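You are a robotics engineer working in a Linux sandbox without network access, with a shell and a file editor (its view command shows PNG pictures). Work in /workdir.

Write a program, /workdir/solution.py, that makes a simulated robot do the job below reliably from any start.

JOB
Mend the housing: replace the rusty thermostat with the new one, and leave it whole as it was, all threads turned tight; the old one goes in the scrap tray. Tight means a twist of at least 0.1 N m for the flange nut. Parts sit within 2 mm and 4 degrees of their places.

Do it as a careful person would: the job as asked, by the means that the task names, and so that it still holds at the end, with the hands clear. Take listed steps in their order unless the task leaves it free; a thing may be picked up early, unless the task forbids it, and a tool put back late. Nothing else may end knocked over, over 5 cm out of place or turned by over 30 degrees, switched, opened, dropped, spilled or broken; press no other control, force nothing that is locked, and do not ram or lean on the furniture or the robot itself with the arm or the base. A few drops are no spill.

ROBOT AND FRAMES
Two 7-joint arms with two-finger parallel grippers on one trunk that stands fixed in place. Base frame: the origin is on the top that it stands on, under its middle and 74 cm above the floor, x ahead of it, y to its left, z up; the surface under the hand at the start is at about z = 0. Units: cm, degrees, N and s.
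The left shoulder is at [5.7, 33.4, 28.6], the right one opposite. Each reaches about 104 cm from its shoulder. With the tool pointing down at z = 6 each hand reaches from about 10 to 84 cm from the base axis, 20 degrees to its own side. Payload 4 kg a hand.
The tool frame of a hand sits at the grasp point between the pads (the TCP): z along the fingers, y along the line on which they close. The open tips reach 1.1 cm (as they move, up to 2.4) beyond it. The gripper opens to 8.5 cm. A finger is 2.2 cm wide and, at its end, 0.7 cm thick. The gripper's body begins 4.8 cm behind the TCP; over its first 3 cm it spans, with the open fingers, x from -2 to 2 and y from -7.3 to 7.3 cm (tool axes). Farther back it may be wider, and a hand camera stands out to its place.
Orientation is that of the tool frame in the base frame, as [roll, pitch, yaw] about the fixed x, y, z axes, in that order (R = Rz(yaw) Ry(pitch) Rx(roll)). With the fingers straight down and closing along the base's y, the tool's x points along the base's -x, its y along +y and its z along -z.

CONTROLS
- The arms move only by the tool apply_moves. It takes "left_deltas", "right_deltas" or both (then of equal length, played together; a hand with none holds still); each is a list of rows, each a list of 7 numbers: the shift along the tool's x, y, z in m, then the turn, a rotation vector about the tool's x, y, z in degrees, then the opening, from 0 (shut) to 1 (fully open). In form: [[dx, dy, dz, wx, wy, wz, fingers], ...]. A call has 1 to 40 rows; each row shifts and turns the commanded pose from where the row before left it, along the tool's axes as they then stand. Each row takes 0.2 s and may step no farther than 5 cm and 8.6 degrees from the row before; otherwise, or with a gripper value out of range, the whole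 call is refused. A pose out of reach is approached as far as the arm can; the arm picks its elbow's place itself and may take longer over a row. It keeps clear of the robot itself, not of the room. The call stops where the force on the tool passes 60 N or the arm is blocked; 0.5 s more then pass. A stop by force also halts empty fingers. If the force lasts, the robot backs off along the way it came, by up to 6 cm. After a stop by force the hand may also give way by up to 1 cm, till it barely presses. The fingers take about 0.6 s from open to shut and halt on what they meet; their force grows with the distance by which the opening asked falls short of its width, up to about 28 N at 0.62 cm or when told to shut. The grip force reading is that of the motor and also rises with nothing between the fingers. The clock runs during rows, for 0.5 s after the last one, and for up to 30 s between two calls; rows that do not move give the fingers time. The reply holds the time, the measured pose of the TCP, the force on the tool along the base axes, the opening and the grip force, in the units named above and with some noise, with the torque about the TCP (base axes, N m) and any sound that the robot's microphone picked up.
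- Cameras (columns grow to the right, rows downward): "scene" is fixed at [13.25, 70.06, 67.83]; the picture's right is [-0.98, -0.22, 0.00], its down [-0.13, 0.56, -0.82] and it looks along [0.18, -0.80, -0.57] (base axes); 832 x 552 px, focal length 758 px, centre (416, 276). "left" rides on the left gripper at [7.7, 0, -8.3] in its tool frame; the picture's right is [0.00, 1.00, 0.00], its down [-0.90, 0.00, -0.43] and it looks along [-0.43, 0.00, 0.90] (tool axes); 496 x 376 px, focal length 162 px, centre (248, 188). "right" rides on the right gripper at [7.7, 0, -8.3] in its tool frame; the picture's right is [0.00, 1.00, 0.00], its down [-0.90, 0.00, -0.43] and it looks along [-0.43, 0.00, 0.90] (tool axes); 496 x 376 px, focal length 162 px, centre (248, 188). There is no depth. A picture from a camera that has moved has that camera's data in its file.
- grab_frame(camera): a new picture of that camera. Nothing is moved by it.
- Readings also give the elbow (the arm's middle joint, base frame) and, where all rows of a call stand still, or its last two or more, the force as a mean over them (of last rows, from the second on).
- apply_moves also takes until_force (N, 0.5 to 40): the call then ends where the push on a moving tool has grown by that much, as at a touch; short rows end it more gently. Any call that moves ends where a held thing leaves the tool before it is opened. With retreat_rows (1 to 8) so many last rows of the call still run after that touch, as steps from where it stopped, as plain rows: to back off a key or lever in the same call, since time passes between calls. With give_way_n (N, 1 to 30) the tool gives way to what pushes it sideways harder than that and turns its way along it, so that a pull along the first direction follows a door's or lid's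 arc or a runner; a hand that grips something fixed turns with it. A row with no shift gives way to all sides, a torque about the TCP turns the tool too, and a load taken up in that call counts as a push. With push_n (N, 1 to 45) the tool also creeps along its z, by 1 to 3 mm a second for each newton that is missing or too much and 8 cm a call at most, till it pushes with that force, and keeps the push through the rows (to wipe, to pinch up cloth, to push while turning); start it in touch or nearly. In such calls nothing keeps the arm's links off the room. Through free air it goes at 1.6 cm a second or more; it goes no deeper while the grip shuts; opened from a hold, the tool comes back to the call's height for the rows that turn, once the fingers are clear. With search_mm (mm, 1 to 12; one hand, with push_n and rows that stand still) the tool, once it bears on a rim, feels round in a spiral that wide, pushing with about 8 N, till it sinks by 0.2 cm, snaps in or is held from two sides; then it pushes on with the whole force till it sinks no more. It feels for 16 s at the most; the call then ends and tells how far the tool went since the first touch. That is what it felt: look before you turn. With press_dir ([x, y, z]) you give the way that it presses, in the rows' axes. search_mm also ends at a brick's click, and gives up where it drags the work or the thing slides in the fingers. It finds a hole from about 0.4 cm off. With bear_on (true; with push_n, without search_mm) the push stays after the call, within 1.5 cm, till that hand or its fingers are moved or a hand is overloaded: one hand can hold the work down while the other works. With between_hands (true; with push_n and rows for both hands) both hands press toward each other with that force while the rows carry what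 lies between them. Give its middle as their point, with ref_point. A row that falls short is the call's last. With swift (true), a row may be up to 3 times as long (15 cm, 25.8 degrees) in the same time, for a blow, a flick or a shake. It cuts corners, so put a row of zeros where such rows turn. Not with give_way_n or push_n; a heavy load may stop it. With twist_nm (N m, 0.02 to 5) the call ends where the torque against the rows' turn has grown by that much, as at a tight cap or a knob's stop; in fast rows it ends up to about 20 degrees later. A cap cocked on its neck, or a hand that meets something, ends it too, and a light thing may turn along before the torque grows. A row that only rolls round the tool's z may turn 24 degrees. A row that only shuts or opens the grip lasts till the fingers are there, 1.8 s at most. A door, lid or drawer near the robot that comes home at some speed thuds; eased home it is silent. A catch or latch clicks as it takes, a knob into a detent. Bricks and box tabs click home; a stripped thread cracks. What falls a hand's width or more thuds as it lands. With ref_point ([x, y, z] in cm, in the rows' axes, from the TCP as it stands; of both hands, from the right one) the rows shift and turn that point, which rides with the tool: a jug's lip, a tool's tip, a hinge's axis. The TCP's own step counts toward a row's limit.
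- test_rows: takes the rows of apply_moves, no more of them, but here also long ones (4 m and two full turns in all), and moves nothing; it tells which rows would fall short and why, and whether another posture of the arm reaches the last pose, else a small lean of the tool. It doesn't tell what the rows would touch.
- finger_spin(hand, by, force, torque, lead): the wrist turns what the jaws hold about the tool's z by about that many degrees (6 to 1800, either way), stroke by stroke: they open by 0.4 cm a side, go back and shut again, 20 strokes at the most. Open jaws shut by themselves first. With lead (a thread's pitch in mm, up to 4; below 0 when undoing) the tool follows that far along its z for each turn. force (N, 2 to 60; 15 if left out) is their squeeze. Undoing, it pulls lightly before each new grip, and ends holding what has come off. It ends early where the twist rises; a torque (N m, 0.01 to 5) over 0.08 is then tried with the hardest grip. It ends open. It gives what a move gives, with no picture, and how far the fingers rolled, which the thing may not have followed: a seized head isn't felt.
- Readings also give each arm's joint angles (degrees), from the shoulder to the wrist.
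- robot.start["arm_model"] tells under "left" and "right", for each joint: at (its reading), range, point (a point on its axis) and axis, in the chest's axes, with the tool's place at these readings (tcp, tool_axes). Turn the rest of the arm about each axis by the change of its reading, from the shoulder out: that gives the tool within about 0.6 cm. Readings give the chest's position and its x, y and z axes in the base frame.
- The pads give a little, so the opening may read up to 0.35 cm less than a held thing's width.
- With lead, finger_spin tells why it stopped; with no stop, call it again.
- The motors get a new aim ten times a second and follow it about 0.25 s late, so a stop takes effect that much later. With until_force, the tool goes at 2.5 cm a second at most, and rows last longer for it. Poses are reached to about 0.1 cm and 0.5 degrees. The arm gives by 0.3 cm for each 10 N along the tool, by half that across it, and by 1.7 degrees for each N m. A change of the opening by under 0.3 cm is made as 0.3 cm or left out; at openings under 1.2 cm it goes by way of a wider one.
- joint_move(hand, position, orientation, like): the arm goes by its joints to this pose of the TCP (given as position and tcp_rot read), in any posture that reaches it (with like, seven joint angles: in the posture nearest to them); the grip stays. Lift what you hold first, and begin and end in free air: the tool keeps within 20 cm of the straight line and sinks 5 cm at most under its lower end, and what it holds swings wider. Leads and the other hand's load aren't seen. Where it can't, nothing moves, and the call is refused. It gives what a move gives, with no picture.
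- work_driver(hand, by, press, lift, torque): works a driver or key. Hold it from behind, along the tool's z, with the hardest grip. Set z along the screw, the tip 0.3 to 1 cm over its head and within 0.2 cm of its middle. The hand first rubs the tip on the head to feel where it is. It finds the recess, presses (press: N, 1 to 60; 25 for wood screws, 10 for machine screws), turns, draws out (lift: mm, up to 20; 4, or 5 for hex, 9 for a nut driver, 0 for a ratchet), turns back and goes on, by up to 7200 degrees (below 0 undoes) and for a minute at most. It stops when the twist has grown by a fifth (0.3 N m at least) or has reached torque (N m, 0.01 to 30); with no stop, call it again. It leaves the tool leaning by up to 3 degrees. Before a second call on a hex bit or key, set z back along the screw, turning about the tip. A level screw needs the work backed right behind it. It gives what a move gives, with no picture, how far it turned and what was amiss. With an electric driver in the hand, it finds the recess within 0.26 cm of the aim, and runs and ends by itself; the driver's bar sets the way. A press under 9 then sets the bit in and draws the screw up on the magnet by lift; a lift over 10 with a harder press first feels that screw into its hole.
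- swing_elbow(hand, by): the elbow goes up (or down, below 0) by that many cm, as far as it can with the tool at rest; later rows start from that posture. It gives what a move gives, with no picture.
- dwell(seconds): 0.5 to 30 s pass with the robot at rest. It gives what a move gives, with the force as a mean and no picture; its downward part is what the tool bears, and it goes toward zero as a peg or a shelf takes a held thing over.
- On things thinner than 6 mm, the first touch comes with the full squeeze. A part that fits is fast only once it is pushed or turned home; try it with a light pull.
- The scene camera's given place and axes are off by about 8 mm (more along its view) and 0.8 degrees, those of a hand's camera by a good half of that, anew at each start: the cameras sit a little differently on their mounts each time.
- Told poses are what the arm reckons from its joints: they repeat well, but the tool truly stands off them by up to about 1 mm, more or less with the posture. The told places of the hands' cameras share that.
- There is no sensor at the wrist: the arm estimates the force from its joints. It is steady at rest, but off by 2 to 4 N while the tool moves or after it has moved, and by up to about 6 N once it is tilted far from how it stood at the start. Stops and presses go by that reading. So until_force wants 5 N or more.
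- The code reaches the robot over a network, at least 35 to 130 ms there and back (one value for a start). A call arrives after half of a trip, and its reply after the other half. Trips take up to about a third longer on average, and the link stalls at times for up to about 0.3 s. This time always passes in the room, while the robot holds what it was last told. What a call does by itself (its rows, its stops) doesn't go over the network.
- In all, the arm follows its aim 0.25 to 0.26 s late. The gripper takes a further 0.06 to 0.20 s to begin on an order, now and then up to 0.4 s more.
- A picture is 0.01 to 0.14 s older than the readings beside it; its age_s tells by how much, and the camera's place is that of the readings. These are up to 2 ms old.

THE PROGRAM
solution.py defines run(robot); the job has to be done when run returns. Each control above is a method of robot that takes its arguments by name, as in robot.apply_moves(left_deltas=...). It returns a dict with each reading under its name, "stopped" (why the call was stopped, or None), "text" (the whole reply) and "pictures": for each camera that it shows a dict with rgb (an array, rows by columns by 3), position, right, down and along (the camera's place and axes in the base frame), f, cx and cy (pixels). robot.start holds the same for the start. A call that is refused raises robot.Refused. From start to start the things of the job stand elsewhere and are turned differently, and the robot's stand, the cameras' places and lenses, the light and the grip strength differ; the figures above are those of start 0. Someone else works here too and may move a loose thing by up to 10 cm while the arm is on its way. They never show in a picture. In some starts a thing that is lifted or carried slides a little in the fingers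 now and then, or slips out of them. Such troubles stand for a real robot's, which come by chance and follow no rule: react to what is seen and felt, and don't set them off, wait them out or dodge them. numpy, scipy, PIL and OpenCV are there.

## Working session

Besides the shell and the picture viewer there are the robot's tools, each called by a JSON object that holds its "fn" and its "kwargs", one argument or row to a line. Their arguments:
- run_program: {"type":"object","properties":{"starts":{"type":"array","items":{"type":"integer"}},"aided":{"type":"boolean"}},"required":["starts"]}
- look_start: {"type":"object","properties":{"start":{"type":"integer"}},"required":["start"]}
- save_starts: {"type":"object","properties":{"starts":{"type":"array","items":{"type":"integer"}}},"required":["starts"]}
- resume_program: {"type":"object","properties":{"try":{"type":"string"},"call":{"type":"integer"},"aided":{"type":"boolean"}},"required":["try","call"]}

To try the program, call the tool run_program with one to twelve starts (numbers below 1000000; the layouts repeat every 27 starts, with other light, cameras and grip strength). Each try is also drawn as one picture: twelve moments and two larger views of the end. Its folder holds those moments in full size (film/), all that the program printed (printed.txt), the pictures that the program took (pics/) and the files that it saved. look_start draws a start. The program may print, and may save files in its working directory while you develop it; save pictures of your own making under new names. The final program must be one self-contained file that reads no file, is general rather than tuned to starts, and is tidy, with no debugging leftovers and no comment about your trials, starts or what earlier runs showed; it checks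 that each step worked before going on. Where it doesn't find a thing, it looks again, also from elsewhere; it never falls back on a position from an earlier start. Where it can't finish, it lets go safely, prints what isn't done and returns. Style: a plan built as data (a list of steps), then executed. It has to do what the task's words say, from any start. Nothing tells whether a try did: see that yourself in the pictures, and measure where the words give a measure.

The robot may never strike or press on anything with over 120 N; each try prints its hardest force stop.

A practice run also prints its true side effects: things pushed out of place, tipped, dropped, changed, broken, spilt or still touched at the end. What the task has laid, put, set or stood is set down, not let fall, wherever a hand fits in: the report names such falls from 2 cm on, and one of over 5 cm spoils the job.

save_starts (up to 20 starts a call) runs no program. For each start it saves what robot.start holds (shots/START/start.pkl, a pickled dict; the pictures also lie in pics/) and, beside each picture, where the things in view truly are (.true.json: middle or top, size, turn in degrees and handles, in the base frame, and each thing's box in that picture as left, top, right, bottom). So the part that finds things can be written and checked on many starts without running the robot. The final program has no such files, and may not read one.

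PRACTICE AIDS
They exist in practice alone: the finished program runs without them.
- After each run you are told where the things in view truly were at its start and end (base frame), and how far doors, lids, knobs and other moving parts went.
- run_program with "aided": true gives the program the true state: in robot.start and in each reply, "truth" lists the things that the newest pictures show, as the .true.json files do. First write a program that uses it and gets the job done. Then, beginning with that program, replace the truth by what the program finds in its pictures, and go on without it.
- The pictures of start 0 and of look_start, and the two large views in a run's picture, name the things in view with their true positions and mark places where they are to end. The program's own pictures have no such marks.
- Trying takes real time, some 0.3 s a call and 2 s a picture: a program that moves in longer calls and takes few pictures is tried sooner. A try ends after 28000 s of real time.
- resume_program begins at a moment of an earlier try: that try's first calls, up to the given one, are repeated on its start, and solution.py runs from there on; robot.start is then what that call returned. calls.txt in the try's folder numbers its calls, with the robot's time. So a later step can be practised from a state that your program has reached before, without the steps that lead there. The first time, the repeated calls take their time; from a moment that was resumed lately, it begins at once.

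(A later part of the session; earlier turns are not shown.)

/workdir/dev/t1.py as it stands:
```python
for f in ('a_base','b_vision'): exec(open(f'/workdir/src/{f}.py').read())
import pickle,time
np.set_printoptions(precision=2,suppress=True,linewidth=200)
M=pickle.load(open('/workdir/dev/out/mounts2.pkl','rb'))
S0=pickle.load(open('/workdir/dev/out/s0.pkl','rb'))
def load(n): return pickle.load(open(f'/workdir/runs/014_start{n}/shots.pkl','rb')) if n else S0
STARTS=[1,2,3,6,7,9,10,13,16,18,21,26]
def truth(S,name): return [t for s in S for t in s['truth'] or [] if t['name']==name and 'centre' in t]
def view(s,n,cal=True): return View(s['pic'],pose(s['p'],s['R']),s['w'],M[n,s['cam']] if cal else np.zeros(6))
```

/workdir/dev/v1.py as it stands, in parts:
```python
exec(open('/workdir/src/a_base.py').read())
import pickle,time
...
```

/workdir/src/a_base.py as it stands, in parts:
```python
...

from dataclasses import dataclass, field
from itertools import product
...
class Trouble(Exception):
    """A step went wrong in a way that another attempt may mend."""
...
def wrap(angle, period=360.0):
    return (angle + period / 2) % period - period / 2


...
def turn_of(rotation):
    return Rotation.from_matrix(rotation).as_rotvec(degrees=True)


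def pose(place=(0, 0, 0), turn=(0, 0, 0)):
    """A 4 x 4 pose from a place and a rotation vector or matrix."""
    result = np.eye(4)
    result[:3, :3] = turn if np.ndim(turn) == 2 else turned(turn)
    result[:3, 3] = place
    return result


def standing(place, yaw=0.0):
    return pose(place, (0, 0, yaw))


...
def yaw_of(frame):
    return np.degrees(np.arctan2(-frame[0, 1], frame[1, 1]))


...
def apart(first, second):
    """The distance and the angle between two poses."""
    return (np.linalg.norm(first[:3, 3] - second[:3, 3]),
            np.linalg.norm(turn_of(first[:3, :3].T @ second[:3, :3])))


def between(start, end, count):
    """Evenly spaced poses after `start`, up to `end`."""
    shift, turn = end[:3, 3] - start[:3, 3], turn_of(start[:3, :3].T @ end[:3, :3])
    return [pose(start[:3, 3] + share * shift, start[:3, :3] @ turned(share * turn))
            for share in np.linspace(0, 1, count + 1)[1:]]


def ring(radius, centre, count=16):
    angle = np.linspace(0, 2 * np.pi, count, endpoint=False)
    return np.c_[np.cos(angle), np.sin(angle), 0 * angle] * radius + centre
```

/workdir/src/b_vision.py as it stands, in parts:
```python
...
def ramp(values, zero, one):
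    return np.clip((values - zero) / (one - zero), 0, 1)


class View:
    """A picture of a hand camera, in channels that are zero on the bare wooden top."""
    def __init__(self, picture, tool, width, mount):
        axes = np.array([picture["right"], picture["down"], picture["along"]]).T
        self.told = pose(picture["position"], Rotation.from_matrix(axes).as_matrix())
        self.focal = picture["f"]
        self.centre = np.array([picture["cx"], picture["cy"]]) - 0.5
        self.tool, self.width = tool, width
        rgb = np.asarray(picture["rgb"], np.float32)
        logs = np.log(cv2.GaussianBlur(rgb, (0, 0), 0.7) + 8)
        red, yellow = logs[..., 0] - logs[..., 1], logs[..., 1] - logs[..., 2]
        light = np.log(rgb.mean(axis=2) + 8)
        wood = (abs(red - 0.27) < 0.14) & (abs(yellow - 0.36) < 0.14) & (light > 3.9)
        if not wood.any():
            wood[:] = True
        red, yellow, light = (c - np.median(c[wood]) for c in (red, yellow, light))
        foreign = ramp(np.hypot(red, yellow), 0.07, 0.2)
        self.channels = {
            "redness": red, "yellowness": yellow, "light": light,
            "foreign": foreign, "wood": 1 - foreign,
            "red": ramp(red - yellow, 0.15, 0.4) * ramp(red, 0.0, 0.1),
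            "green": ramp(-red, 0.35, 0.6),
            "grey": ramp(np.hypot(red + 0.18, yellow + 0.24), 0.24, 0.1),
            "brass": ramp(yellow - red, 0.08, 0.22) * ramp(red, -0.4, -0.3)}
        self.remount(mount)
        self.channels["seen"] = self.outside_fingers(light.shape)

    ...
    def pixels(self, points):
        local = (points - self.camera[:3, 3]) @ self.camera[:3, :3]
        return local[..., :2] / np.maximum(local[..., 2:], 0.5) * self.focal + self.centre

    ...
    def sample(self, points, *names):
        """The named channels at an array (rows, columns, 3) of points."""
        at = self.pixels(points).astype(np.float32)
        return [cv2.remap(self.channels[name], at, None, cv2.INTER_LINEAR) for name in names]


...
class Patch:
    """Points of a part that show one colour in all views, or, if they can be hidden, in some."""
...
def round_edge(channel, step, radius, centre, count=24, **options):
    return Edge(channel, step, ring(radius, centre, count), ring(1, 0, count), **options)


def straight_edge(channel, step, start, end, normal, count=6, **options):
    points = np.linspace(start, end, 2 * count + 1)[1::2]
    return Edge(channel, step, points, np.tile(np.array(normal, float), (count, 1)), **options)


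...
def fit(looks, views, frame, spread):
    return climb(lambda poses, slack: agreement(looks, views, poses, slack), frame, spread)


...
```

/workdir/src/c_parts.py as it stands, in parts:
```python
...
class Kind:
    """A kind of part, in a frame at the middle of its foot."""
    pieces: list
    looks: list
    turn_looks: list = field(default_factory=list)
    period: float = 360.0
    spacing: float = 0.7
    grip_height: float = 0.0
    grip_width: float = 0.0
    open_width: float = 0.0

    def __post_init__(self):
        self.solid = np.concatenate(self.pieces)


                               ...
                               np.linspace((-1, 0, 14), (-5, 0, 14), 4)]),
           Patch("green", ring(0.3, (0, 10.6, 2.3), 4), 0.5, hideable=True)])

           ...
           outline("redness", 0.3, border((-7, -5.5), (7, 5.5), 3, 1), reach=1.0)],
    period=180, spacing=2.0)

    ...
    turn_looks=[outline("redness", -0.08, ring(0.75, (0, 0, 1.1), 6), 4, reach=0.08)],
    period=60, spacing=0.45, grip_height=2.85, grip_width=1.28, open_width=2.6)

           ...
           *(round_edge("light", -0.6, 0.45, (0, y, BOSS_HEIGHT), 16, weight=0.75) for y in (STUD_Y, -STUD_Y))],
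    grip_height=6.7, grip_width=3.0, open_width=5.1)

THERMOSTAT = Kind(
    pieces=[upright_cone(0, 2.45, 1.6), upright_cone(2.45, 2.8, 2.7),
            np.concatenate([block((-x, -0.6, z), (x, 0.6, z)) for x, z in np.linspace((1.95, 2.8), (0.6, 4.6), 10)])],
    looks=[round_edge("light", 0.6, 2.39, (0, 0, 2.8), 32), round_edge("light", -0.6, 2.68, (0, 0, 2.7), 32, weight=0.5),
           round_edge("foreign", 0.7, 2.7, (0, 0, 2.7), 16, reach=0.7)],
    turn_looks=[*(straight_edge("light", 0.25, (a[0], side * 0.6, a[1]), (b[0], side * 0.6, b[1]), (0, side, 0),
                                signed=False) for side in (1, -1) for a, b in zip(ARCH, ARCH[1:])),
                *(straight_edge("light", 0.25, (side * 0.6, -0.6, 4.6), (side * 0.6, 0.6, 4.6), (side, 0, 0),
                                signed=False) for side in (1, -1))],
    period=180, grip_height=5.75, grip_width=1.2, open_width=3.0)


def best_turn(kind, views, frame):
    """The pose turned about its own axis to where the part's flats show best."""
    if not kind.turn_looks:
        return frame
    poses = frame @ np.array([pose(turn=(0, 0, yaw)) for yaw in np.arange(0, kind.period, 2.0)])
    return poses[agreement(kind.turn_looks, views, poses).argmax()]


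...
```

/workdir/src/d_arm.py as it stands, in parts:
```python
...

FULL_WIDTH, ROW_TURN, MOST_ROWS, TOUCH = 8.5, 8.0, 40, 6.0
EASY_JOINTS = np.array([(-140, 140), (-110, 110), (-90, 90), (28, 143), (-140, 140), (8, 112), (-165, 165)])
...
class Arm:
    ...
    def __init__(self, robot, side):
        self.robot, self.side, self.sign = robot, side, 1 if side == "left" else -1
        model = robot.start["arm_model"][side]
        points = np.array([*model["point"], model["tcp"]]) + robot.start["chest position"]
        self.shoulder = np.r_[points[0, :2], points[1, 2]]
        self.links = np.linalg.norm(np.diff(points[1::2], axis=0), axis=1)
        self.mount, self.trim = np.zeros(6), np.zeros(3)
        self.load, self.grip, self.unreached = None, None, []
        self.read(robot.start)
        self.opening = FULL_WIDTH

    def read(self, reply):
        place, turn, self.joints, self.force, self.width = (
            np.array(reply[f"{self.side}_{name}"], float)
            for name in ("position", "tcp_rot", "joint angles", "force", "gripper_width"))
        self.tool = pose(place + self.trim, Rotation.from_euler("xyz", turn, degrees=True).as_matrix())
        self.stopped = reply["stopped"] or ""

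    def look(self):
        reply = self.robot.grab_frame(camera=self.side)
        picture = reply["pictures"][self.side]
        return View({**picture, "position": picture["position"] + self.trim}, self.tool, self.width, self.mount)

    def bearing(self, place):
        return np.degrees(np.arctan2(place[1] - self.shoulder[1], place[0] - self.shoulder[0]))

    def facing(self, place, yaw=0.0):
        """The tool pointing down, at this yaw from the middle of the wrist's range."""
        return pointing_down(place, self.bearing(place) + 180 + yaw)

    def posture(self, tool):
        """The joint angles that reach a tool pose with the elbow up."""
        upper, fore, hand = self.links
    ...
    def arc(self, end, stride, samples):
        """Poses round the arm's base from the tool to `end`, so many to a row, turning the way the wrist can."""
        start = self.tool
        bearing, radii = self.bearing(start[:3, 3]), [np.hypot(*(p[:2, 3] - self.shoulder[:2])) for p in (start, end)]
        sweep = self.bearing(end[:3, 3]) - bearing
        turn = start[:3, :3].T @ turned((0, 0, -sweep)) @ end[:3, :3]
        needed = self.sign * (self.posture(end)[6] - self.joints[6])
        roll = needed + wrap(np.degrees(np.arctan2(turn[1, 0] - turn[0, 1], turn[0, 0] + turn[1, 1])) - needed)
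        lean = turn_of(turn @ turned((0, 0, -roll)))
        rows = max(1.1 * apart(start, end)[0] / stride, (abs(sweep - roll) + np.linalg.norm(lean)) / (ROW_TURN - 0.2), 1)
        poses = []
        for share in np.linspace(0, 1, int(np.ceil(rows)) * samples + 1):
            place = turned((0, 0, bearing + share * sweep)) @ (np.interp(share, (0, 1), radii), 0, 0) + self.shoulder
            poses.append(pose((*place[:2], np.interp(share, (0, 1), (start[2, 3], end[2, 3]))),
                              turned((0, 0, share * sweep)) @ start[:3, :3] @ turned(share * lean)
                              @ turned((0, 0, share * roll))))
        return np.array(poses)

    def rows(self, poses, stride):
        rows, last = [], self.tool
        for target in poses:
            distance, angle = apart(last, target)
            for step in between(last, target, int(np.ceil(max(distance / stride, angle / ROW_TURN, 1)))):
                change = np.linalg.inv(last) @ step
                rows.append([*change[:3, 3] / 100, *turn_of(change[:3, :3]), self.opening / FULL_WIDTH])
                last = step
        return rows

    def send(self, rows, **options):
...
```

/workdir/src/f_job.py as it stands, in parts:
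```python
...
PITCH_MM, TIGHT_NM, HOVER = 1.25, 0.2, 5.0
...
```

```bash
cd /workdir && cat runs/01[67]*/log.txt | grep 'finger' | sed 's/.*j \[[^]]*\]//' | sed 's/fingers rolled.*//' | sort | uniq -c; grep -v '   pic' runs/017_start0/log.txt | cut -c1-220 | tail -42; grep -h 'first nut' runs/016_start9/log.txt | tail -8 | cut -c1-200
```

```text
     49   
      1   662.2 #211 TROUBLE the fingers met something over the outlet [('new thermostat', [35.9, 6.0, 7.0], 0), ('water outlet', [46.4, 29.7, 4.0], 0), ('flange nut', [48.9, 11.0, 0.6], 0), ('flange nut', [48.8, 1.0, 0.6], 0), ('rusty thermostat', [19.9, -12.7, 2.7], 0)]
      8  it has come off its thread and is still held 
     15  the twist at the wrist rose to the torque asked for 
  111.5 #88    . apply_ l 1 {} [35.9  10.79 16.91] [180.   0. -60.] w 2.6 F [ 0.5 -0.1  2.4] Tz -0.09 j [-31   9] 
  112.9 #89    . apply_ l 4 {} [35.88 10.79 17.16] [180.   0. -60.] w 2.6 F [0.8 1.4 2.1] Tz -0.06 j [-31   9] 
  114.3 #90    . apply_ l 4 {} [35.9  10.8  17.37] [180.   0. -60.] w 2.6 F [3.  1.  0.4] Tz -0.08 j [-31   9] 
  115.7 #91    . apply_ l 4 {} [35.89 10.8  17.58] [180.   0. -60.] w 2.6 F [2.2 2.8 2.3] Tz -0.12 j [-31  10] 
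  117.0 #92    . apply_ l 4 {} [35.91 10.8  17.76] [180.   0. -60.] w 2.6 F [1.5 3.1 1.3] Tz -0.15 j [-32  10] 
  118.4 #93    . apply_ l 4 {} [35.88 10.79 17.97] [180.   0. -60.] w 2.6 F [1.2 1.1 1.2] Tz -0.13 j [-32  10] 
  119.3 #94    . apply_ l 1 {} [35.87 10.78 17.96] [-180.    0.  -60.] w 2.6 F [1.2 2.4 3. ] Tz -0.11 j [-31   9] 
  119.3 #95 HOVER FITTED l first nut est [35.89 10.84  9.9 ] 0 tilt 0 ERR [-0.11  0.04  0.  ] 0.2 true tilt 0 inhand [ 0.09 -0.06  8.06] w 2.6  
  122.2 #96    . apply_ l 11 {'until_force': 6.0} [35.9  10.78 12.82] [-180.    0.  -60.] w 2.6 F [0.8 1.  3. ] Tz 0.05 j [-28   5] 
  123.0 #97    . apply_ l 1 {} [35.87 10.78 12.7 ] [-180.    0.  -60.] w 2.6 F [0.9 0.7 3.8] Tz 0.09 j [-28   5] 
  123.7 #98    . apply_ l 1 {} [35.89 10.77 12.8 ] [-180.    0.  -60.] w 2.6 F [2.3 0.8 4.2] Tz 0.06 j [-28   5] 
  124.5 #99    . apply_ l 1 {} [35.86 10.78 12.71] [-180.    0.  -59.] w 2.6 F [1.1 2.2 1.8] Tz 0.02 j [-28   5] 
  125.3 #100    . apply_ l 1 {} [35.9  10.8  12.81] [-180.    0.  -60.] w 2.6 F [0.9 2.7 3.7] Tz -0.08 j [-28   5] 
  131.7 #101    . finger l 0 {'by': -60, 'lead': -1.25, 'force': 25} [35.95 10.77 12.82] [180.   0.   0.] w 2.12 F [-0.2 -0.8  3. ] Tz -0.01 j [-10 -42]  fingers rolled: -60.0
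  131.7 #102 UNDONE [(-30.0, [9.9, 11.0]), (-90.0, [9.9, 11.0])]
  144.8 #103    . finger l 0 {'by': 200, 'lead': 1.25, 'force': 20, 'torque': 0.1} [36.05 10.78 12.76] [180.   0. -15.] w 2.04 F [0.2 0.6 2.7] Tz -0.11 j [-13 -28] the twist at the wrist rose to the torque asked for fing
  144.8 #104 TIGHT 0.1 [(-90.0, [9.9, 11.0]), (-90.0, [9.9, 11.0])]
  158.4 #105    . finger l 0 {'by': -60, 'lead': -1.25, 'force': 25} [36.06 10.83 12.75] [180.   0.  44.] w 2.24 F [2.  1.3 0.2] Tz 0.03 j [  3 -78]  fingers rolled: -60.0
  158.4 #106 UNDONE [(-46.0, [9.9, 11.0]), (-90.0, [9.9, 11.0])]
  174.0 #107    . finger l 0 {'by': 200, 'lead': 1.25, 'force': 20, 'torque': 0.15} [36.01 10.78 12.71] [180.   0.  -3.] w 2.12 F [0.6 0.8 3.2] Tz -0.01 j [ -9 -38] the twist at the wrist rose to the torque asked for fin
  174.0 #108 TIGHT 0.15 [(-94.0, [9.9, 11.0]), (-90.0, [9.9, 11.0])]
  180.2 #109    . finger l 0 {'by': -60, 'lead': -1.25, 'force': 25} [36.02 10.76 12.72] [-180.    0.   57.] w 2.12 F [1.9 2.7 2.6] Tz 0.09 j [  7 -88]  fingers rolled: -60.0
  180.2 #110 UNDONE [(-34.0, [9.9, 11.0]), (-90.0, [9.9, 11.0])]
  195.9 #111    . finger l 0 {'by': 200, 'lead': 1.25, 'force': 20, 'torque': 0.2} [36.04 10.77 12.7 ] [180.   0.  -4.] w 2.12 F [-0.4  1.8  2.1] Tz -0.01 j [ -8 -37] the twist at the wrist rose to the torque asked for f
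  195.9 #112 TIGHT 0.2 [(-94.0, [9.9, 11.0]), (-90.0, [9.9, 11.0])]
  210.0 #113    . finger l 0 {'by': -60, 'lead': -1.25, 'force': 25} [36.03 10.82 12.7 ] [180.   0.  55.] w 2.12 F [1.1 1.  2.9] Tz -0.08 j [  8 -86]  fingers rolled: -60.0
  210.0 #114 UNDONE [(-36.0, [9.9, 11.0]), (-90.0, [9.9, 11.0])]
  219.6 #115    . finger l 0 {'by': 200, 'lead': 1.25, 'force': 20, 'torque': 0.3} [35.92 10.78 12.66] [-180.   -0. -145.] w 2.04 F [0.8 2.3 3.9] Tz 0.01 j [-44  80]  fingers rolled: 200.0
  219.6 #116 TIGHT 0.3 [(-99.0, [9.9, 11.0]), (-90.0, [9.9, 11.0])]
  227.9 #117    . finger l 0 {'by': 120, 'lead': 1.25, 'force': 20, 'torque': 0.3} [36.08 10.76 12.71] [-180.    0.   95.] w 2.24 F [-0.8  1.   1.8] Tz -0.09 j [-75 176]  fingers rolled: 120.0
  227.9 #118 TIGHT 0.3 [(-99.0, [9.9, 11.0]), (-90.0, [9.9, 11.0])]
  244.3 #119    . finger l 0 {'by': 120, 'lead': 1.25, 'force': 20, 'torque': 0.4} [36.   10.76 12.77] [-180.    0.   95.] w 2.24 F [ 0.6 -0.2  2. ] Tz 0.0 j [-76 176]  fingers rolled: 120.0
  244.3 #120 TIGHT 0.4 [(-99.0, [9.9, 11.0]), (-90.0, [9.9, 11.0])]
  260.2 #121    . finger l 0 {'by': 120, 'lead': 1.25, 'force': 20, 'torque': 0.6} [35.99 10.76 12.81] [-180.    0.   95.] w 2.24 F [1.  0.4 3.2] Tz -0.05 j [-77 175]  fingers rolled: 120.0
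  260.2 #122 TIGHT 0.6 [(-100.0, [9.9, 11.0]), (-90.0, [9.9, 11.0])]
  276.0 #123    . finger l 0 {'by': 120, 'lead': 1.25, 'force': 20, 'torque': 1.0} [36.01 10.73 12.84] [-180.    0.   95.] w 2.24 F [2.3 3.2 2.1] Tz 0.05 j [-76 175]  fingers rolled: 120.0
  276.0 #124 TIGHT 1.0 [(-100.0, [9.9, 11.0]), (-90.0, [9.9, 11.0])]
  277.1 #125    . apply_ l 2 {} [36.03 10.78 18.82] [-180.    0.   95.] w 2.24 F [1.7 2.2 2.4] Tz -0.22 j [-89 175] 
  278.0 #126    . apply_ l 1 {} [36.05 10.75 19.08] [-180.    0.   95.] w 2.24 F [1.2 1.  0.8] Tz -0.02 j [-90 174] 
  286.6 #127    . apply_ l 40 {} [36.07 10.89 32.  ] [180.   0.  42.] w 2.24 F [1.2 0.7 2.5] Tz -0.01 j [-26 -83] 
  288.6 #128    . apply_ l 7 {} [36.12 10.83 33.93] [-180.    0.   95.] w 2.24 F [1.  1.6 2.6] Tz -0.01 j [ -19 -134] 
  292.8 #129    . apply_ l 14 {} [30.2  64.9  34.19] [180.  -0.  53.] w 2.24 F [0.5 1.5 0.9] Tz -0.05 j [6 1] 
  720.2 #242 TURNED r first nut est [36.07 20.8  10.83] 54 tilt 1 ERR [0.07 0.   0.23] 0.0 true tilt 0 inhand [-0.07  0.01  2.81] w 1.28  
  721.8 #243 PULLED r first nut est [36.07 20.8  10.83] 54 tilt 0 ERR [ 0.07 -0.    0.23] 0.0 true tilt 0 inhand [-0.07  0.01  2.81] w 1.28  
  721.8 #243 TROUBLE the first nut didn't catch its thread [('new thermostat', [36.0, 15.9, 7.0], 0), ('water outlet', [34.9, 16.0, 11.5], 0), ('flange nut', [36.0, 20.8, 11.2], 0), ('flange nut', [49
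  721.8 #244 HOLD r first nut est [36.07 20.8  10.51] 54 tilt 0 ERR [ 0.07 -0.   -0.09] 0.0 true tilt 0 inhand [-0.07  0.01  2.81] w 1.28 score 0.48 
  723.2 #245 TROUBLE the first nut slipped out [('new thermostat', [36.0, 15.9, 7.0], 0), ('water outlet', [34.9, 16.0, 11.5], 0), ('flange nut', [36.0, 20.8, 11.2], 0), ('flange nut', [49.1, 11.0, 0.
  731.0 #252 FIND  first nut est [36.11 23.72  0.  ] 50 tilt 0 ERR [  0.11   2.92 -10.6 ] -4.0 true tilt 0 score 0.36 
  731.0 #252 TROUBLE neither hand can carry the first nut [('new thermostat', [36.0, 15.9, 7.0], 0), ('water outlet', [34.9, 16.0, 11.5], 0), ('flange nut', [36.0, 20.8, 11.2], 0), ('flange nut', [49.
  733.8 #254 TROUBLE neither hand can carry the first nut [('new thermostat', [36.0, 15.9, 7.0], 0), ('water outlet', [34.9, 16.0, 11.5], 0), ('flange nut', [36.0, 20.8, 11.2], 0), ('flange nut', [49.
```

```bash
cd /workdir && grep -v '   pic' runs/016_start22/log.txt | cut -c1-250 | grep -n -A14 'LOWERED l first nut est \[35' | head -40; cat dev/t3.py | head -40; cat dev/sheet.py
```

```text
245:  681.9 #242 LOWERED l first nut est [35.92  5.79 10.7 ] 90 tilt 0 ERR [-0.08 -0.01  0.  ] 0.0 true tilt 0 inhand [ 0.02 -0.11  3.01] w 1.29  
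246-  685.0 #243    . apply_ l 8 {'push_n': 6} [36.    5.81 13.67] [-180.   -0. -126.] w 1.29 F [-0.3  1.7  6.6] Tz 0.02 j [-10  78] 
247-  685.0 #243 TURNED l first nut est [35.97  5.71 10.23] -6 tilt 0 ERR [-0.03 -0.09 -0.37] 0.0 true tilt 0 inhand [-0.09  0.02  3.07] w 1.29  
248-  686.8 #244    . apply_ l 5 {'until_force': 6.0} [36.    5.82 13.67] [-180.   -0. -126.] w 1.29 F [-0.2  0.6  0.7] Tz 0.01 j [-11  78] stopped in row 5 (left hand): the force on the tool changed by as much as was asked; the commanded pose now li
249-  686.8 #244 PULLED l first nut est [35.96  5.72 10.23] -6 tilt 0 ERR [-0.04 -0.08 -0.37] -0.1 true tilt 0 inhand [-0.09  0.01  3.07] w 1.29  
250-  688.0 #245    . apply_ l 2 {} [35.9   5.79 13.67] [-180.   -0. -126.] w 2.23 F [-0.2  1.6 -0.1] Tz 0.04 j [-11  78] 
251-  688.8 #246    . apply_ l 1 {} [36.06  5.93 13.31] [ 180.   -0. -126.] w 2.23 F [-0.2  1.   0.2] Tz 0.1 j [-11  78] 
252-  689.6 #247    . apply_ l 1 {} [35.89  5.87 13.39] [-180.    0. -126.] w 2.23 F [ 0.8 -0.1 -1.3] Tz 0.05 j [-10  77] 
253-  690.4 #248    . apply_ l 1 {} [35.97  5.88 13.3 ] [ 180.    0. -126.] w 2.23 F [-0.1 -1.   0.3] Tz 0.07 j [-10  78] 
254-  691.2 #249    . apply_ l 1 {} [35.97  5.89 13.39] [-180.    0. -126.] w 2.23 F [-0.1 -0.3  0.1] Tz -0.03 j [-10  77] 
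255-  751.5 #250    . finger l 0 {'by': 1800, 'lead': 1.25, 'force': 20, 'torque': 0.2} [36.    5.82 13.18] [-180.    0.   94.] w 2.12 F [ 0.1  0.5 -1.1] Tz -0.04 j [-72 176]  fingers rolled: 860.0
256-  751.5 #250 SPUN l first nut est [35.92  5.79  9.9 ] 0 tilt 0 ERR [-0.08 -0.01 -0.4 ] 26.0 true tilt 0 inhand [0.09 0.06 2.88] w 2.12  
257-  752.2 #251    . apply_ l 1 {} [35.99  5.88 13.07] [180.   0.  94.] w 2.12 F [ 0.7  0.6 -0.8] Tz -0.01 j [-74 174] 
258-  753.0 #252    . apply_ l 1 {} [35.95  5.86 13.06] [180.  -0.  94.] w 2.12 F [ 1.2  0.7 -1. ] Tz -0.03 j [-75 173] 
259-  822.4 #253    . finger l 0 {'by': 1800, 'lead': 1.25, 'force': 20, 'torque': 0.2} [35.97  5.85 12.64] [180.   0. 103.] w 2.12 F [ 0.4  0.9 -0.3] Tz -0.03 j [-70 166]  fingers rolled: 890.0
exec(open('/workdir/dev/t1.py').read()); exec(open('/workdir/src/c_parts.py').read())
print([len(k.solid) for k in (HOUSING,TRAY,NUT,OUTLET,THERMOSTAT)])
for i in (2,3,4,5,10,11,73,74,75,76,1,7,12,29):
    s=S0[i]; v=view(s,0)
    tt=min(truth([s],'flange nut'),key=lambda t:np.linalg.norm(np.array(t['centre'][:2])-s['p'][:2]))
    c=np.array((*tt['centre'][:2],tt['foot_top_z'][0]))
    t=time.time(); r=search(NUT.looks,[v],around(c+0.13,5,0.4),[0],0.4,3); F=best_turn(NUT,[v],r[0][0])
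    print(i,s['tag'],F[:3,3]-c,[round(float(x[1]),2) for x in r],round(wrap(yaw_of(F)-tt['yaw']+90,60)),f'{time.time()-t:.2f}s')
for i in (12,13,15,16,17,18,27,28,29,63,64,65,72,43):
    s=S0[i]; v=view(s,0); tt=truth([s],'water outlet')[0]
    c=np.array((*tt['centre'][:2],tt['foot_top_z'][0]))+(1.2,0,0)
    t=time.time(); r=search(OUTLET.looks,[v],around(c+0.13,4,0.7),np.arange(0,360,10),0.7,3); F=r[0][0]
    G,sc=fit(OUTLET.looks,[v],standing(c+0.1),(0.2,0.2,0.4,0,0,1))
    print(i,s['tag'],F[:3,3]-c,round(yaw_of(F),1),[round(float(x[1]),2) for x in r],'| free z',G[:3,3]-c,round(yaw_of(G),1),round(sc,2),f'{time.time()-t:.2f}s')
for n in STARTS:
    S=load(n); V=[view(s,n) for s in S[3:] if s['tag'] in('over','cal')]; tt=truth(S,'scrap tray')[0]
    r=search(TRAY.looks,[V[i] for i in (0,1,2,5,13,16)],lattice((5,-45),(58,55),2).reshape(-1,3),np.arange(0,180,20),2,2)
    print(f"{n} T {r[0][0][:2,3]-tt['centre'][:2]} {wrap(yaw_of(r[0][0])-tt['yaw'],180):.1f} {r[0][1]:.2f} {r[1][1]:.2f}")
import sys,cv2,numpy as np,glob,os
def sheet(files,out,cols=3,scale=1.0,crop=None):
    ims=[]
    for f in files:
        im=cv2.imread(f)
        if crop: im=im[crop[1]:crop[3],crop[0]:crop[2]]
        im=cv2.resize(im,None,fx=scale,fy=scale,interpolation=cv2.INTER_CUBIC if scale>1 else cv2.INTER_AREA)
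        cv2.putText(im,os.path.basename(f)[:-4],(4,16),0,0.5,(0,255,255),1)
        ims.append(im)
    h=max(i.shape[0] for i in ims); w=max(i.shape[1] for i in ims)
    ims=[cv2.copyMakeBorder(i,0,h-i.shape[0],0,w-i.shape[1],0) for i in ims]
    while len(ims)%cols: ims.append(np.zeros_like(ims[0]))
    cv2.imwrite(out,np.vstack([np.hstack(ims[i:i+cols]) for i in range(0,len(ims),cols)]))
if __name__=='__main__':
    a=sys.argv
    crop=None
    if a[4]!='-': crop=[int(x) for x in a[4].split(',')]
    sheet(a[5:],a[1],int(a[2]),float(a[3]),crop)
```

```bash
cd /workdir && cat dev/t1.py | head -50; cat dev/fake.py | head -70; grep -h 'stopped in row' runs/016_start22/calls.txt | head -2 | cut -c1-600; python3 - <<'E'
import pickle
d=pickle.load(open('runs/016_start22/shots.pkl','rb'))
s=d['shots'][30]
print(s.keys()); print(s['truth']); print(s['pic'].keys())
E
```

```text
for f in ('a_base','b_vision'): exec(open(f'/workdir/src/{f}.py').read())
import pickle,time
np.set_printoptions(precision=2,suppress=True,linewidth=200)
M=pickle.load(open('/workdir/dev/out/mounts2.pkl','rb'))
S0=pickle.load(open('/workdir/dev/out/s0.pkl','rb'))
def load(n): return pickle.load(open(f'/workdir/runs/014_start{n}/shots.pkl','rb')) if n else S0
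STARTS=[1,2,3,6,7,9,10,13,16,18,21,26]
def truth(S,name): return [t for s in S for t in s['truth'] or [] if t['name']==name and 'centre' in t]
def view(s,n,cal=True): return View(s['pic'],pose(s['p'],s['R']),s['w'],M[n,s['cam']] if cal else np.zeros(6))
# dry run of the geometry code with no pictures
import pickle,time
src=''.join(open(f'/workdir/src/{f}').read() for f in sorted(__import__('os').listdir('/workdir/src')))
exec(src)
np.set_printoptions(precision=2,suppress=True,linewidth=200)
class R: start=pickle.load(open('/workdir/shots/0/start.pkl','rb'))
for side in ('left','right'):
    a=Arm(R,side); print(a.shoulder,a.links,a.joints,a.posture(a.tool),a.strain(a.tool))
    for p,y in (((36,10.8,12.6),0),((36,10.8,12.6),90),((20,-13,6),180),((45,20,3),180),((14,24,6),180)):
        t=pointing_down(p,y); print(p,y,a.posture(t),round(a.strain(t),2))
    w=a.arc(pointing_down((20,-13,6),20),4,1); print([round(a.posture(x)[6]) for x in w], w[-1]-pointing_down((20,-13,6),20))
print(len(gripper_solid(3)))
dict_keys(['pic', 'tool', 'w', 'side', 'truth', 'call', 'load', 'grip', 'mount', 'trim', 'things', 'tags'])
[{'name': 'new thermostat', 'centre': [24.1, 3.0, 2.3], 'size': [5.4, 5.4, 4.6], 'yaw': -51.0, 'tilt': 0, 'foot_top_z': [0.0, 4.6]}, {'name': 'water outlet', 'centre': [35.1, 24.2, 4.9], 'size': [11.8, 9.3, 8.1], 'yaw': -63.0, 'tilt': 0, 'foot_top_z': [0.9, 9.0]}, {'name': 'flange nut', 'centre': [44.0, 17.1, 0.6], 'size': [1.7, 1.7, 1.1], 'yaw': -151.0, 'tilt': 0, 'foot_top_z': [0.0, 1.1]}, {'name': 'flange nut', 'centre': [35.0, -16.9, 0.6], 'size': [1.7, 1.7, 1.1], 'yaw': -171.0, 'tilt': 0, 'foot_top_z': [0.0, 1.1]}, {'name': 'rusty thermostat', 'centre': [36.0, 1.0, 7.0], 'size': [5.4, 5.4, 4.6], 'yaw': -90.0, 'tilt': 0, 'foot_top_z': [4.7, 9.3]}, {'name': 'scrap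 tray', 'centre': [20.6, -14.1, 1.5], 'size': [14.0, 11.0, 3.0], 'yaw': -54.0, 'tilt': 0, 'foot_top_z': [0.0, 3.0]}, {'name': 'leaflet', 'centre': [59.9, -12.1, 13.3], 'size': [42.0, 19.3, 26.5], 'yaw': -98.0, 'tilt': 0, 'foot_top_z': [0.0, 26.5]}]
dict_keys(['position', 'right', 'down', 'along', 'f', 'cx', 'cy', 'age_s', 'rgb'])
```

```bash
cd /workdir && mkdir -p dev/old && cp -r src dev/old/src_016 && python3 - <<'E'
import re
s=open('src/d_arm.py').read()
a=s.index("        self.read(robot.start)\n"); b=s.index("    def bearing(self, place):")
s=s[:a]+'''        self.opening = FULL_WIDTH
        self.read(robot.start)

    def order(self, control, **arguments):
        try:
            return control(**arguments)
        except self.robot.Refused as refusal:
            raise Trouble(f"the {self.side} arm refused a move: {refusal}") from refusal

    def read(self, reply, aim=None):
        """Take in a reply. The motors' aim is only nudged by the reading while the tool follows it closely."""
        place, turn, self.joints, self.width = (np.array(reply[f"{self.side}_{name}"], float)
                                                for name in ("position", "tcp_rot", "joint angles", "gripper_width"))
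        self.tool = pose(place + self.trim, Rotation.from_euler("xyz", turn, degrees=True).as_matrix())
        self.stopped = reply["stopped"] or ""
        followed = aim is not None and not self.stopped and np.less(apart(aim, self.tool), (0.4, 2)).all()
        self.aim = between(aim, self.tool, 4)[0] if followed else self.tool

    def look(self):
        picture = self.order(self.robot.grab_frame, camera=self.side)["pictures"][self.side]
        return View({**picture, "position": picture["position"] + self.trim}, self.tool, self.width, self.mount)

'''+s[b:]
a=s.index("    def rows(self, poses, stride):")
s=s[:a]+'''    def send(self, poses, stride, **options):
        """Play the rows that lead through the poses, till they end or are stopped."""
        while poses:
            steps = [self.aim]
            for target in poses:
                distance, angle = apart(steps[-1], target)
                steps += between(steps[-1], target, int(np.ceil(max(distance / stride, angle / ROW_TURN, 1))))
            steps, poses = steps[:MOST_ROWS + 1], steps[MOST_ROWS + 1:]
            changes = np.linalg.inv(steps[:-1]) @ steps[1:]
            rows = np.c_[changes[:, :3, 3] / 100, turn_of(changes[:, :3, :3]), [self.opening / FULL_WIDTH] * len(changes)]
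            self.read(self.order(self.robot.apply_moves, **{f"{self.side}_deltas": rows.tolist()}, **options), steps[-1])
            if self.load and (self.width < 0.6 or "left the tool" in self.stopped):
                self.lose_load()
            if self.stopped:
                return

    def lose_load(self):
        lost, self.load = self.load, None
        lost.pose, lost.known = self.tool @ self.grip, False
        raise Trouble(f"the {lost.name} slipped out")

    def go(self, *poses, stride=4.8):
        self.send(poses, stride)
        if not self.stopped and apart(self.tool, poses[-1])[0] > 0.25:
            self.send(poses[-1:], stride)
        if np.greater(apart(self.tool, poses[-1]), (0.8, 4)).any():
            self.unreached.append(poses[-1])
            raise Trouble(f"the {self.side} hand didn't arrive: {self.stopped or 'out of reach'}")

    def feel(self, target, stride, force=TOUCH):
        """Move toward a pose till something resists; tells whether it did."""
        self.send([target], stride, until_force=force)
        return bool(self.stopped)

    def open_to(self, width):
        self.opening = min(width, FULL_WIDTH)
        self.send([self.aim] * 2, 1.0)

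    def spin(self, by, **options):
        """Turn a nut stroke by stroke along its thread; tells how far the fingers rolled."""
        reply = self.order(self.robot.finger_spin, hand=self.side, by=by, lead=np.sign(by) * PITCH_MM, **options)
        self.read(reply)
        self.opening = self.width
        return abs(reply["fingers rolled"])

    def straighten(self, target):
        """Go by the joints to a pose in free air, with the elbow up."""
        turn = Rotation.from_matrix(target[:3, :3]).as_euler("xyz", degrees=True)
        self.read(self.order(self.robot.joint_move, hand=self.side, position=(target[:3, 3] - self.trim).tolist(),
                             orientation=turn.tolist(), like=self.posture(target).tolist()))
'''
s=s.replace("FULL_WIDTH, ROW_TURN, MOST_ROWS, TOUCH = 8.5, 8.0, 40, 6.0","FULL_WIDTH, ROW_TURN, MOST_ROWS, TOUCH, PITCH_MM = 8.5, 8.0, 40, 6.0, 1.25")
s=s.replace("        start = self.tool\n        bearing, radii","        start = self.aim\n        bearing, radii")
open('src/d_arm.py','w').write(s)
E
grep -rn "rolled" dev/e*.py | head -5; grep -n "rolled" runs/016_start22/calls.txt | head -3 | cut -c1-400; grep -rn "rolled" runs/00*/printed.txt | head -3 | cut -c1-500
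```

```text
runs/005_start0/printed.txt:14:SPIN {'by': -120, 'lead': -1.25, 'force': 30} clock: 18.2 | left_position: [36.02, 10.74, 12.56] | left_tcp_rot: [179.8, -0.1, -150.2] | left_force: [2.6, 1.4, 1.2] | left_mean force: [2.72, 1.37, 1.16] | left_wrist_torque: [-0.22, 0.34, -0.11] | left_gripper_width: 2.31 | left_grasp_force: 0.0 | left_joint angles: [-8.4, 45.4, -71.3, 113.8, 50.6, 60.7, 63.4] | fingers rolled: -120.0 | strokes: 2
runs/005_start0/printed.txt:17:SPIN {'by': -120, 'lead': -1.25, 'force': 30} clock: 28.8 | left_position: [36.02, 10.75, 12.59] | left_tcp_rot: [179.8, 0.2, -30.1] | left_force: [-0.1, 0.5, 0.9] | left_mean force: [-0.1, 0.6, 0.87] | left_wrist_torque: [0.05, 0.11, -0.07] | left_gripper_width: 2.12 | left_grasp_force: 0.1 | left_joint angles: [8.6, 28.9, -37.9, 114.4, 24.5, 45.0, -30.7] | fingers rolled: -120.0 | strokes: 2
runs/005_start0/printed.txt:20:SPIN {'by': -120, 'lead': -1.25, 'force': 30} clock: 39.1 | left_position: [36.02, 10.77, 12.63] | left_tcp_rot: [-179.9, 0.2, 89.8] | left_force: [2.0, 1.5, 2.0] | left_mean force: [2.11, 1.51, 2.02] | left_wrist_torque: [-0.18, 0.24, -0.11] | left_gripper_width: 2.12 | left_grasp_force: 0.1 | left_joint angles: [33.8, 23.4, -3.1, 115.4, 1.6, 41.2, -127.7] | fingers rolled: -120.0 | strokes: 2
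```

```bash
cd /workdir && cat > dev/lab.py <<'E'
# offline helpers on the shots that the harness saves
import os,pickle,time,glob,sys
exec(''.join(open(f'/workdir/src/{f}').read() for f in sorted(os.listdir('/workdir/src')) if f.endswith('.py')))
np.set_printoptions(precision=2,suppress=True,linewidth=220)
def shots(run): return pickle.load(open(f'/workdir/runs/{run}/shots.pkl','rb'))['shots']
def rgb(s): return cv2.imdecode(s['pic']['rgb'],1)
def view(s): return View({**s['pic'],'rgb':rgb(s)},s['tool'],s['w'],s['mount'])
def tagged(S,tag=None,name=None): return [s for s in S if any((tag in(None,t[0])) and (name in(None,t[1])) for t in s.get('tags',[]))]
def true(s,name): return [t for t in s['truth'] if t['name']==name]
def crop(s,place,half=40,scale=4,img=None,v=None):
    v=v or view(s); u=v.pixels(np.array(place,float)); im=rgb(s)[...,::-1] if img is None else img
    return cv2.resize(cv2.getRectSubPix(np.ascontiguousarray(im),(2*half,2*half),(float(u[0]),float(u[1]))),None,fx=scale,fy=scale,interpolation=cv2.INTER_CUBIC)
def tile(ims,cols,out):
    ims=list(ims)
    while len(ims)%cols: ims.append(np.zeros_like(ims[0]))
    cv2.imwrite(out,np.vstack([np.hstack(ims[i:i+cols]) for i in range(0,len(ims),cols)]))
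E
cat > dev/a1.py <<'E'
exec(open('/workdir/dev/lab.py').read())
ims=[]
for run in ('016_start0','016_start22','016_start3'):
    S=shots(run)
    for tag,name in (('hover fitted','rusty thermostat'),('hold','rusty thermostat'),('let go','rusty thermostat'),('hover','new thermostat'),('let go','new thermostat')):
        L=tagged(S,tag,name)
        if L: s=L[-1]; ims.append(crop(s,true(s,name)[0]['centre'],50,3))
        else: ims.append(np.zeros((300,300,3),np.uint8))
tile(ims,5,'dev/out/a1.png')
E
python3 dev/a1.py
```

```text
(no output)
```

View /workdir/dev/out/a1.png

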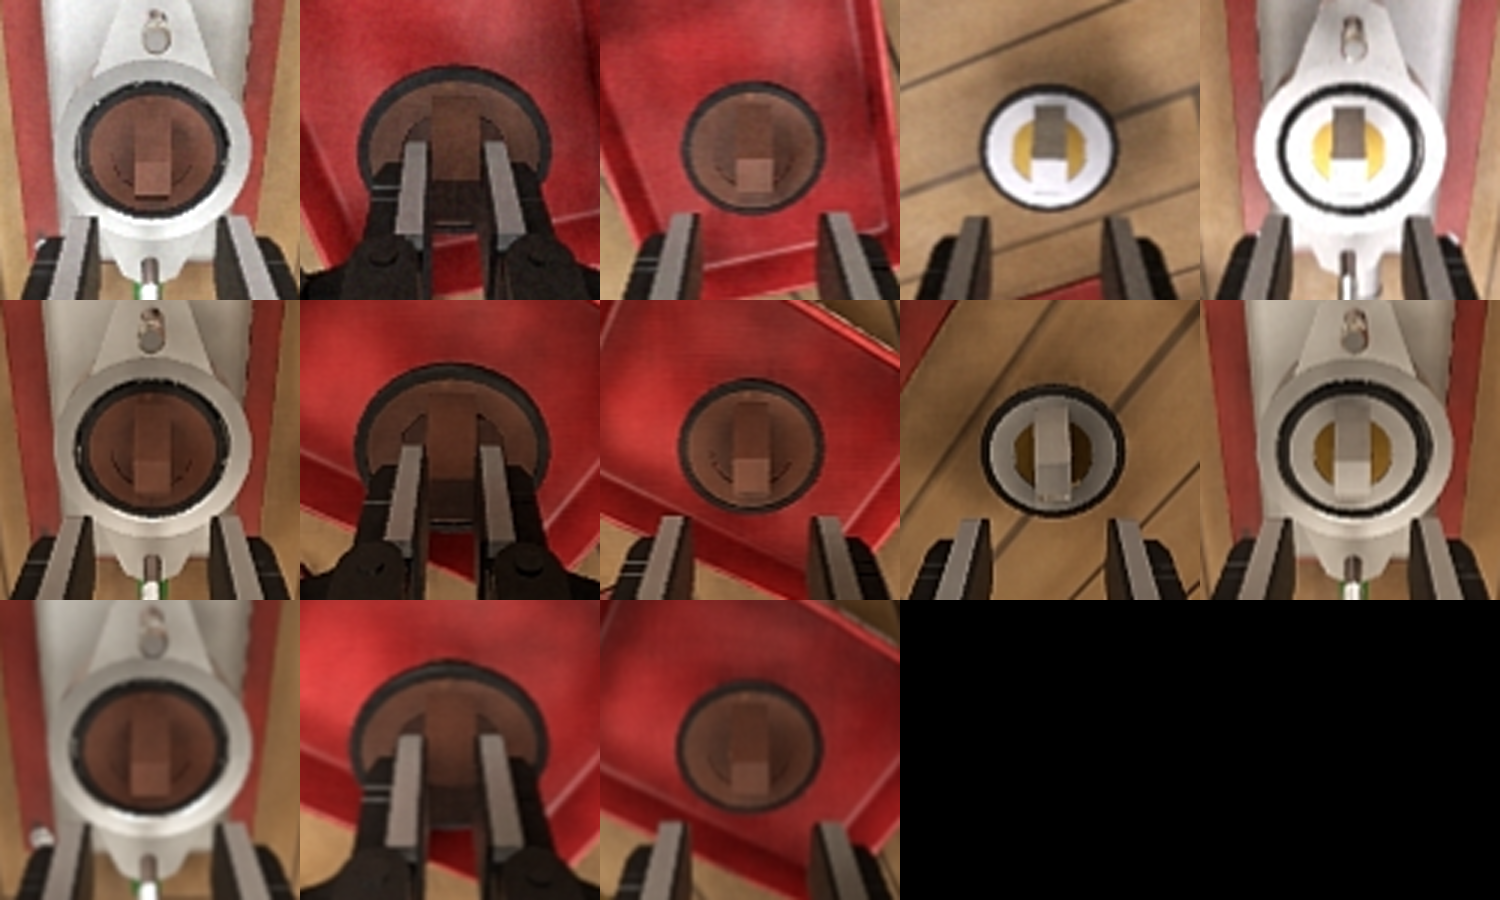

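```bash
cd /workdir && cat > dev/a2.py <<'E'
exec(open('/workdir/dev/lab.py').read())
for run in ('016_start0','016_start22','016_start3','016_start9'):
    S=shots(run)
    for tag,name in (('hover fitted','rusty thermostat'),('hold','rusty thermostat'),('let go','rusty thermostat'),('hover','new thermostat'),('let go','new thermostat')):
        L=tagged(S,tag,name)
        if not L: continue
        s=L[-1]; t=true(s,name)[0]; v=view(s); c=np.array([*t['centre'][:2],t['foot_top_z'][0]+2.8])
        out=[]
        for r in (1.2,2.0,2.55,3.0):
            ch=v.sample(ring(r,c,32)[None],'redness','yellowness','light','seen'); m=ch[3][0]>0.5
            out.append(np.array([np.median(x[0][m]) for x in ch[:3]]))
        print(run,tag[:5],name[:5],*out)
E
python3 dev/a2.py
```

```text
016_start0 hover rusty [ 0.17 -0.17 -0.55] [ 0.17 -0.16 -0.52] [-0.14 -0.3  -0.99] [-0.2  -0.3   0.28]
016_start0 hold rusty [ 0.17 -0.15 -0.8 ] [ 0.16 -0.16 -0.64] [ 0.02 -0.29 -1.  ] [ 0.78 -0.32 -0.49]
016_start0 let g rusty [ 0.2  -0.14 -0.64] [ 0.17 -0.15 -0.58] [ 0.41 -0.28 -0.94] [ 0.79 -0.31 -0.51]
016_start0 hover new t [-0.07  0.08  0.03] [-0.22 -0.33  0.46] [-0.08 -0.19 -0.79] [-0.01 -0.03 -0.16]
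016_start0 let g new t [-0.15  0.06  0.32] [-0.25 -0.31  0.53] [-0.21 -0.3  -0.92] [-0.25 -0.31  0.53]
016_start22 hover rusty [ 0.17 -0.15 -0.58] [ 0.16 -0.15 -0.53] [-0.14 -0.26 -1.08] [-0.23 -0.32  0.33]
016_start22 hold rusty [ 0.16 -0.15 -0.96] [ 0.19 -0.13 -0.74] [-0.04 -0.26 -1.16] [ 0.9  -0.31 -0.51]
016_start22 let g rusty [ 0.21 -0.12 -0.74] [ 0.19 -0.12 -0.63] [ 0.38 -0.25 -0.98] [ 0.89 -0.3  -0.54]
016_start22 hover new t [-0.01  0.13 -0.67] [-0.2  -0.29  0.01] [-0.01 -0.07 -1.3 ] [ 0.02  0.02 -0.22]
016_start22 let g new t [-0.    0.2  -0.25] [-0.22 -0.31  0.26] [-0.16 -0.25 -1.2 ] [-0.22 -0.32  0.24]
016_start3 hover rusty [ 0.17 -0.15 -0.58] [ 0.16 -0.15 -0.5 ] [-0.13 -0.28 -0.82] [-0.23 -0.32  0.43]
016_start3 hold rusty [ 0.15 -0.15 -0.72] [ 0.17 -0.14 -0.66] [-0.02 -0.26 -1.07] [ 0.84 -0.3  -0.44]
016_start3 let g rusty [ 0.22 -0.12 -0.65] [ 0.2  -0.12 -0.53] [ 0.45 -0.26 -0.92] [ 0.86 -0.3  -0.49]
016_start9 hover rusty [ 0.17 -0.14 -0.67] [ 0.18 -0.15 -0.54] [-0.11 -0.26 -0.95] [-0.22 -0.31  0.23]
016_start9 hold rusty [ 0.15 -0.14 -0.9 ] [ 0.16 -0.13 -0.68] [ 0.13 -0.26 -1.11] [ 0.94 -0.3  -0.49]
016_start9 let g rusty [ 0.2  -0.11 -0.69] [ 0.19 -0.1  -0.6 ] [ 0.44 -0.23 -1.06] [ 0.92 -0.29 -0.56]
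016_start9 hover new t [ 0.01  0.14 -0.68] [-0.19 -0.27 -0.21] [-0.02 -0.03 -1.29] [ 0.04  0.03 -0.22]
016_start9 let g new t [-0.1   0.16  0.29] [-0.24 -0.34  0.65] [-0.2  -0.28 -1.22] [-0.24 -0.34  0.71]
```

```bash
cd /workdir && python3 - <<'E'
s=open('src/b_vision.py').read()
s=s.replace('''            "brass": ramp(''','''            "rust": ramp(np.hypot(red - 0.18, yellow + 0.14), 0.15, 0.08) * ramp(light, -0.1, -0.3),
            "brass": ramp(''')
open('src/b_vision.py','w').write(s)
s=open('src/c_parts.py').read()
s=s.replace('''    period=180, grip_height=5.75, grip_width=1.2, open_width=3.0)
''','''    least=0.45, period=180, grip_height=5.6, grip_width=1.2, open_width=3.0)

RUSTY = replace(THERMOSTAT, looks=[
    round_edge("rust", 0.7, 2.39, (0, 0, 2.8), 32, reach=0.7), round_edge("light", -0.4, 2.68, (0, 0, 2.7), 32, weight=0.5),
    Patch("rust", np.r_[ring(1.8, (0, 0, 2.8), 12), ring(0.4, (0, 0, 3.5), 4)], 0.5)])
''')
s=s.replace("    turn_looks: list = field(default_factory=list)\n","    least: float\n    turn_looks: list = field(default_factory=list)\n")
s=s.replace('''(0, 10.6, 2.3), 4), 0.5, hideable=True)])''','''(0, 10.6, 2.3), 4), 0.5, hideable=True)],
    least=0.6)''')
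s=s.replace("    period=180, spacing=2.0)","    least=0.6, period=180, spacing=2.0)")
s=s.replace("    period=60, spacing=0.45,","    least=0.5, period=60, spacing=0.45,")
s=s.replace("    grip_height=6.7, grip_width=3.0","    least=0.75, grip_height=6.7, grip_width=3.0")
s=s.replace('straight_edge("light", 0.25, (a[0]','straight_edge("light", 0.12, (a[0]').replace('straight_edge("light", 0.25, (side','straight_edge("light", 0.12, (side')
open('src/c_parts.py','w').write(s)
s=open('src/a_base.py').read()
s=s.replace("import dataclass, field","import dataclass, field, replace")
open('src/a_base.py','w').write(s)
E
cat > dev/a3.py <<'E'
exec(open('/workdir/dev/lab.py').read())
for run in ('016_start0','016_start22','016_start3','016_start9'):
    S=shots(run)
    for tag,name in (('hover fitted','rusty thermostat'),('hold','rusty thermostat'),('let go','rusty thermostat'),('hover','new thermostat'),('hold','new thermostat'),('let go','new thermostat')):
        L=tagged(S,tag,name)
        if not L: continue
        s=L[-1]; t=true(s,name)[0]; v=view(s); c=np.array([*t['centre'][:2],t['foot_top_z'][0]]); K=RUSTY if 'rus' in name else THERMOSTAT
        F,sc=fit(K.looks,[v],standing(c+(0.1,0.1,0)),(0.3,0.3,0,0,0,0)); G,sg=fit(K.looks,[v],standing(c+(0,0,0.2)),(0,0,0.4,0,0,0))
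        H,sh=fit(K.looks,[v],standing(c+(0.1,0,0.2)),(0.3,0.3,0.4,0,0,0))
        print(run,tag[:5],name[:5],F[:3,3]-c,round(sc,2),G[2,3]-c[2],round(sg,2),H[:3,3]-c,round(wrap(yaw_of(best_turn(K,[v],F))-t['yaw'],180)))
E
python3 dev/a3.py
```

```text
016_start0 hover rusty [-0.09  0.06  0.  ] 0.81 -0.03535108831495215 0.74 [-0.11  0.12 -0.2 ] 4
016_start0 hold rusty [-0.07  0.13  0.  ] 0.69 -0.12881116339117638 0.56 [ 0.01  0.24 -0.47] -28
016_start0 let g rusty [-0.15  0.08  0.  ] 0.88 -0.024817783601612298 0.73 [-0.15  0.08 -0.02] 6
016_start0 hover new t [-0.1  -0.01  0.  ] 0.89 -0.16672334958543716 0.87 [-0.08 -0.02 -0.04] 0
016_start0 hold new t [-0.15  0.1   0.  ] 0.48 -0.0897276534805087 0.42 [-0.16  0.02 -0.09] -36
016_start0 let g new t [-0.04  0.02  0.  ] 0.58 -0.01810667052243975 0.57 [-0.04  0.14  0.21] -1
016_start22 hover rusty [-0.04 -0.06  0.  ] 0.76 -0.11532812308415075 0.72 [-0.04 -0.06 -0.01] -4
016_start22 hold rusty [-0.08  0.    0.  ] 0.66 -0.2744392368850348 0.68 [-0.01  0.08 -0.37] 43
016_start22 let g rusty [-0.1  -0.03  0.  ] 0.85 -0.13050312092290484 0.79 [-0.14 -0.08  0.2 ] 1
016_start22 hover new t [-0.16 -0.06  0.  ] 0.74 -0.02289925258938047 0.64 [-0.31  0.22 -0.71] 1
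016_start22 hold new t [-0.1   0.15  0.  ] 0.45 0.14464045523025781 0.41 [-0.05  0.35 -0.37] -40
016_start22 let g new t [-0.12 -0.06  0.  ] 0.56 0.01997595516108408 0.5 [-0.11 -0.15  0.32] -4
016_start3 hover rusty [ 0.01 -0.09  0.  ] 0.83 -0.23393521527809025 0.85 [ 0.02  0.04 -0.31] -2
016_start3 hold rusty [-0.06 -0.11  0.  ] 0.7 -0.2510208373865497 0.73 [ 0.03  0.07 -0.38] -10
016_start3 let g rusty [-0.02 -0.12  0.  ] 0.86 -0.1569842686182762 0.83 [-0.07 -0.19  0.14] 6
016_start9 hover rusty [-0.   -0.02  0.  ] 0.87 -0.11992952540735491 0.88 [ 0.02  0.12 -0.39] -2
016_start9 hold rusty [-0.02  0.09  0.  ] 0.67 -0.048315842923090546 0.64 [ 0.09  0.23 -0.43] 43
016_start9 let g rusty [-0.03  0.03  0.  ] 0.85 0.026054411867043492 0.84 [-0.1  -0.03  0.2 ] 1
016_start9 hover new t [ 0.15 -0.04  0.  ] 0.69 -0.31035037634984525 0.81 [-0.16  0.   -0.58] -3
016_start9 hold new t [-0.02  0.07  0.  ] 0.48 -0.06170834915341672 0.47 [0.05 0.22 0.29] -46
016_start9 let g new t [0.04 0.07 0.  ] 0.59 -0.1093122822280721 0.55 [0.05 0.21 0.32] 4
```

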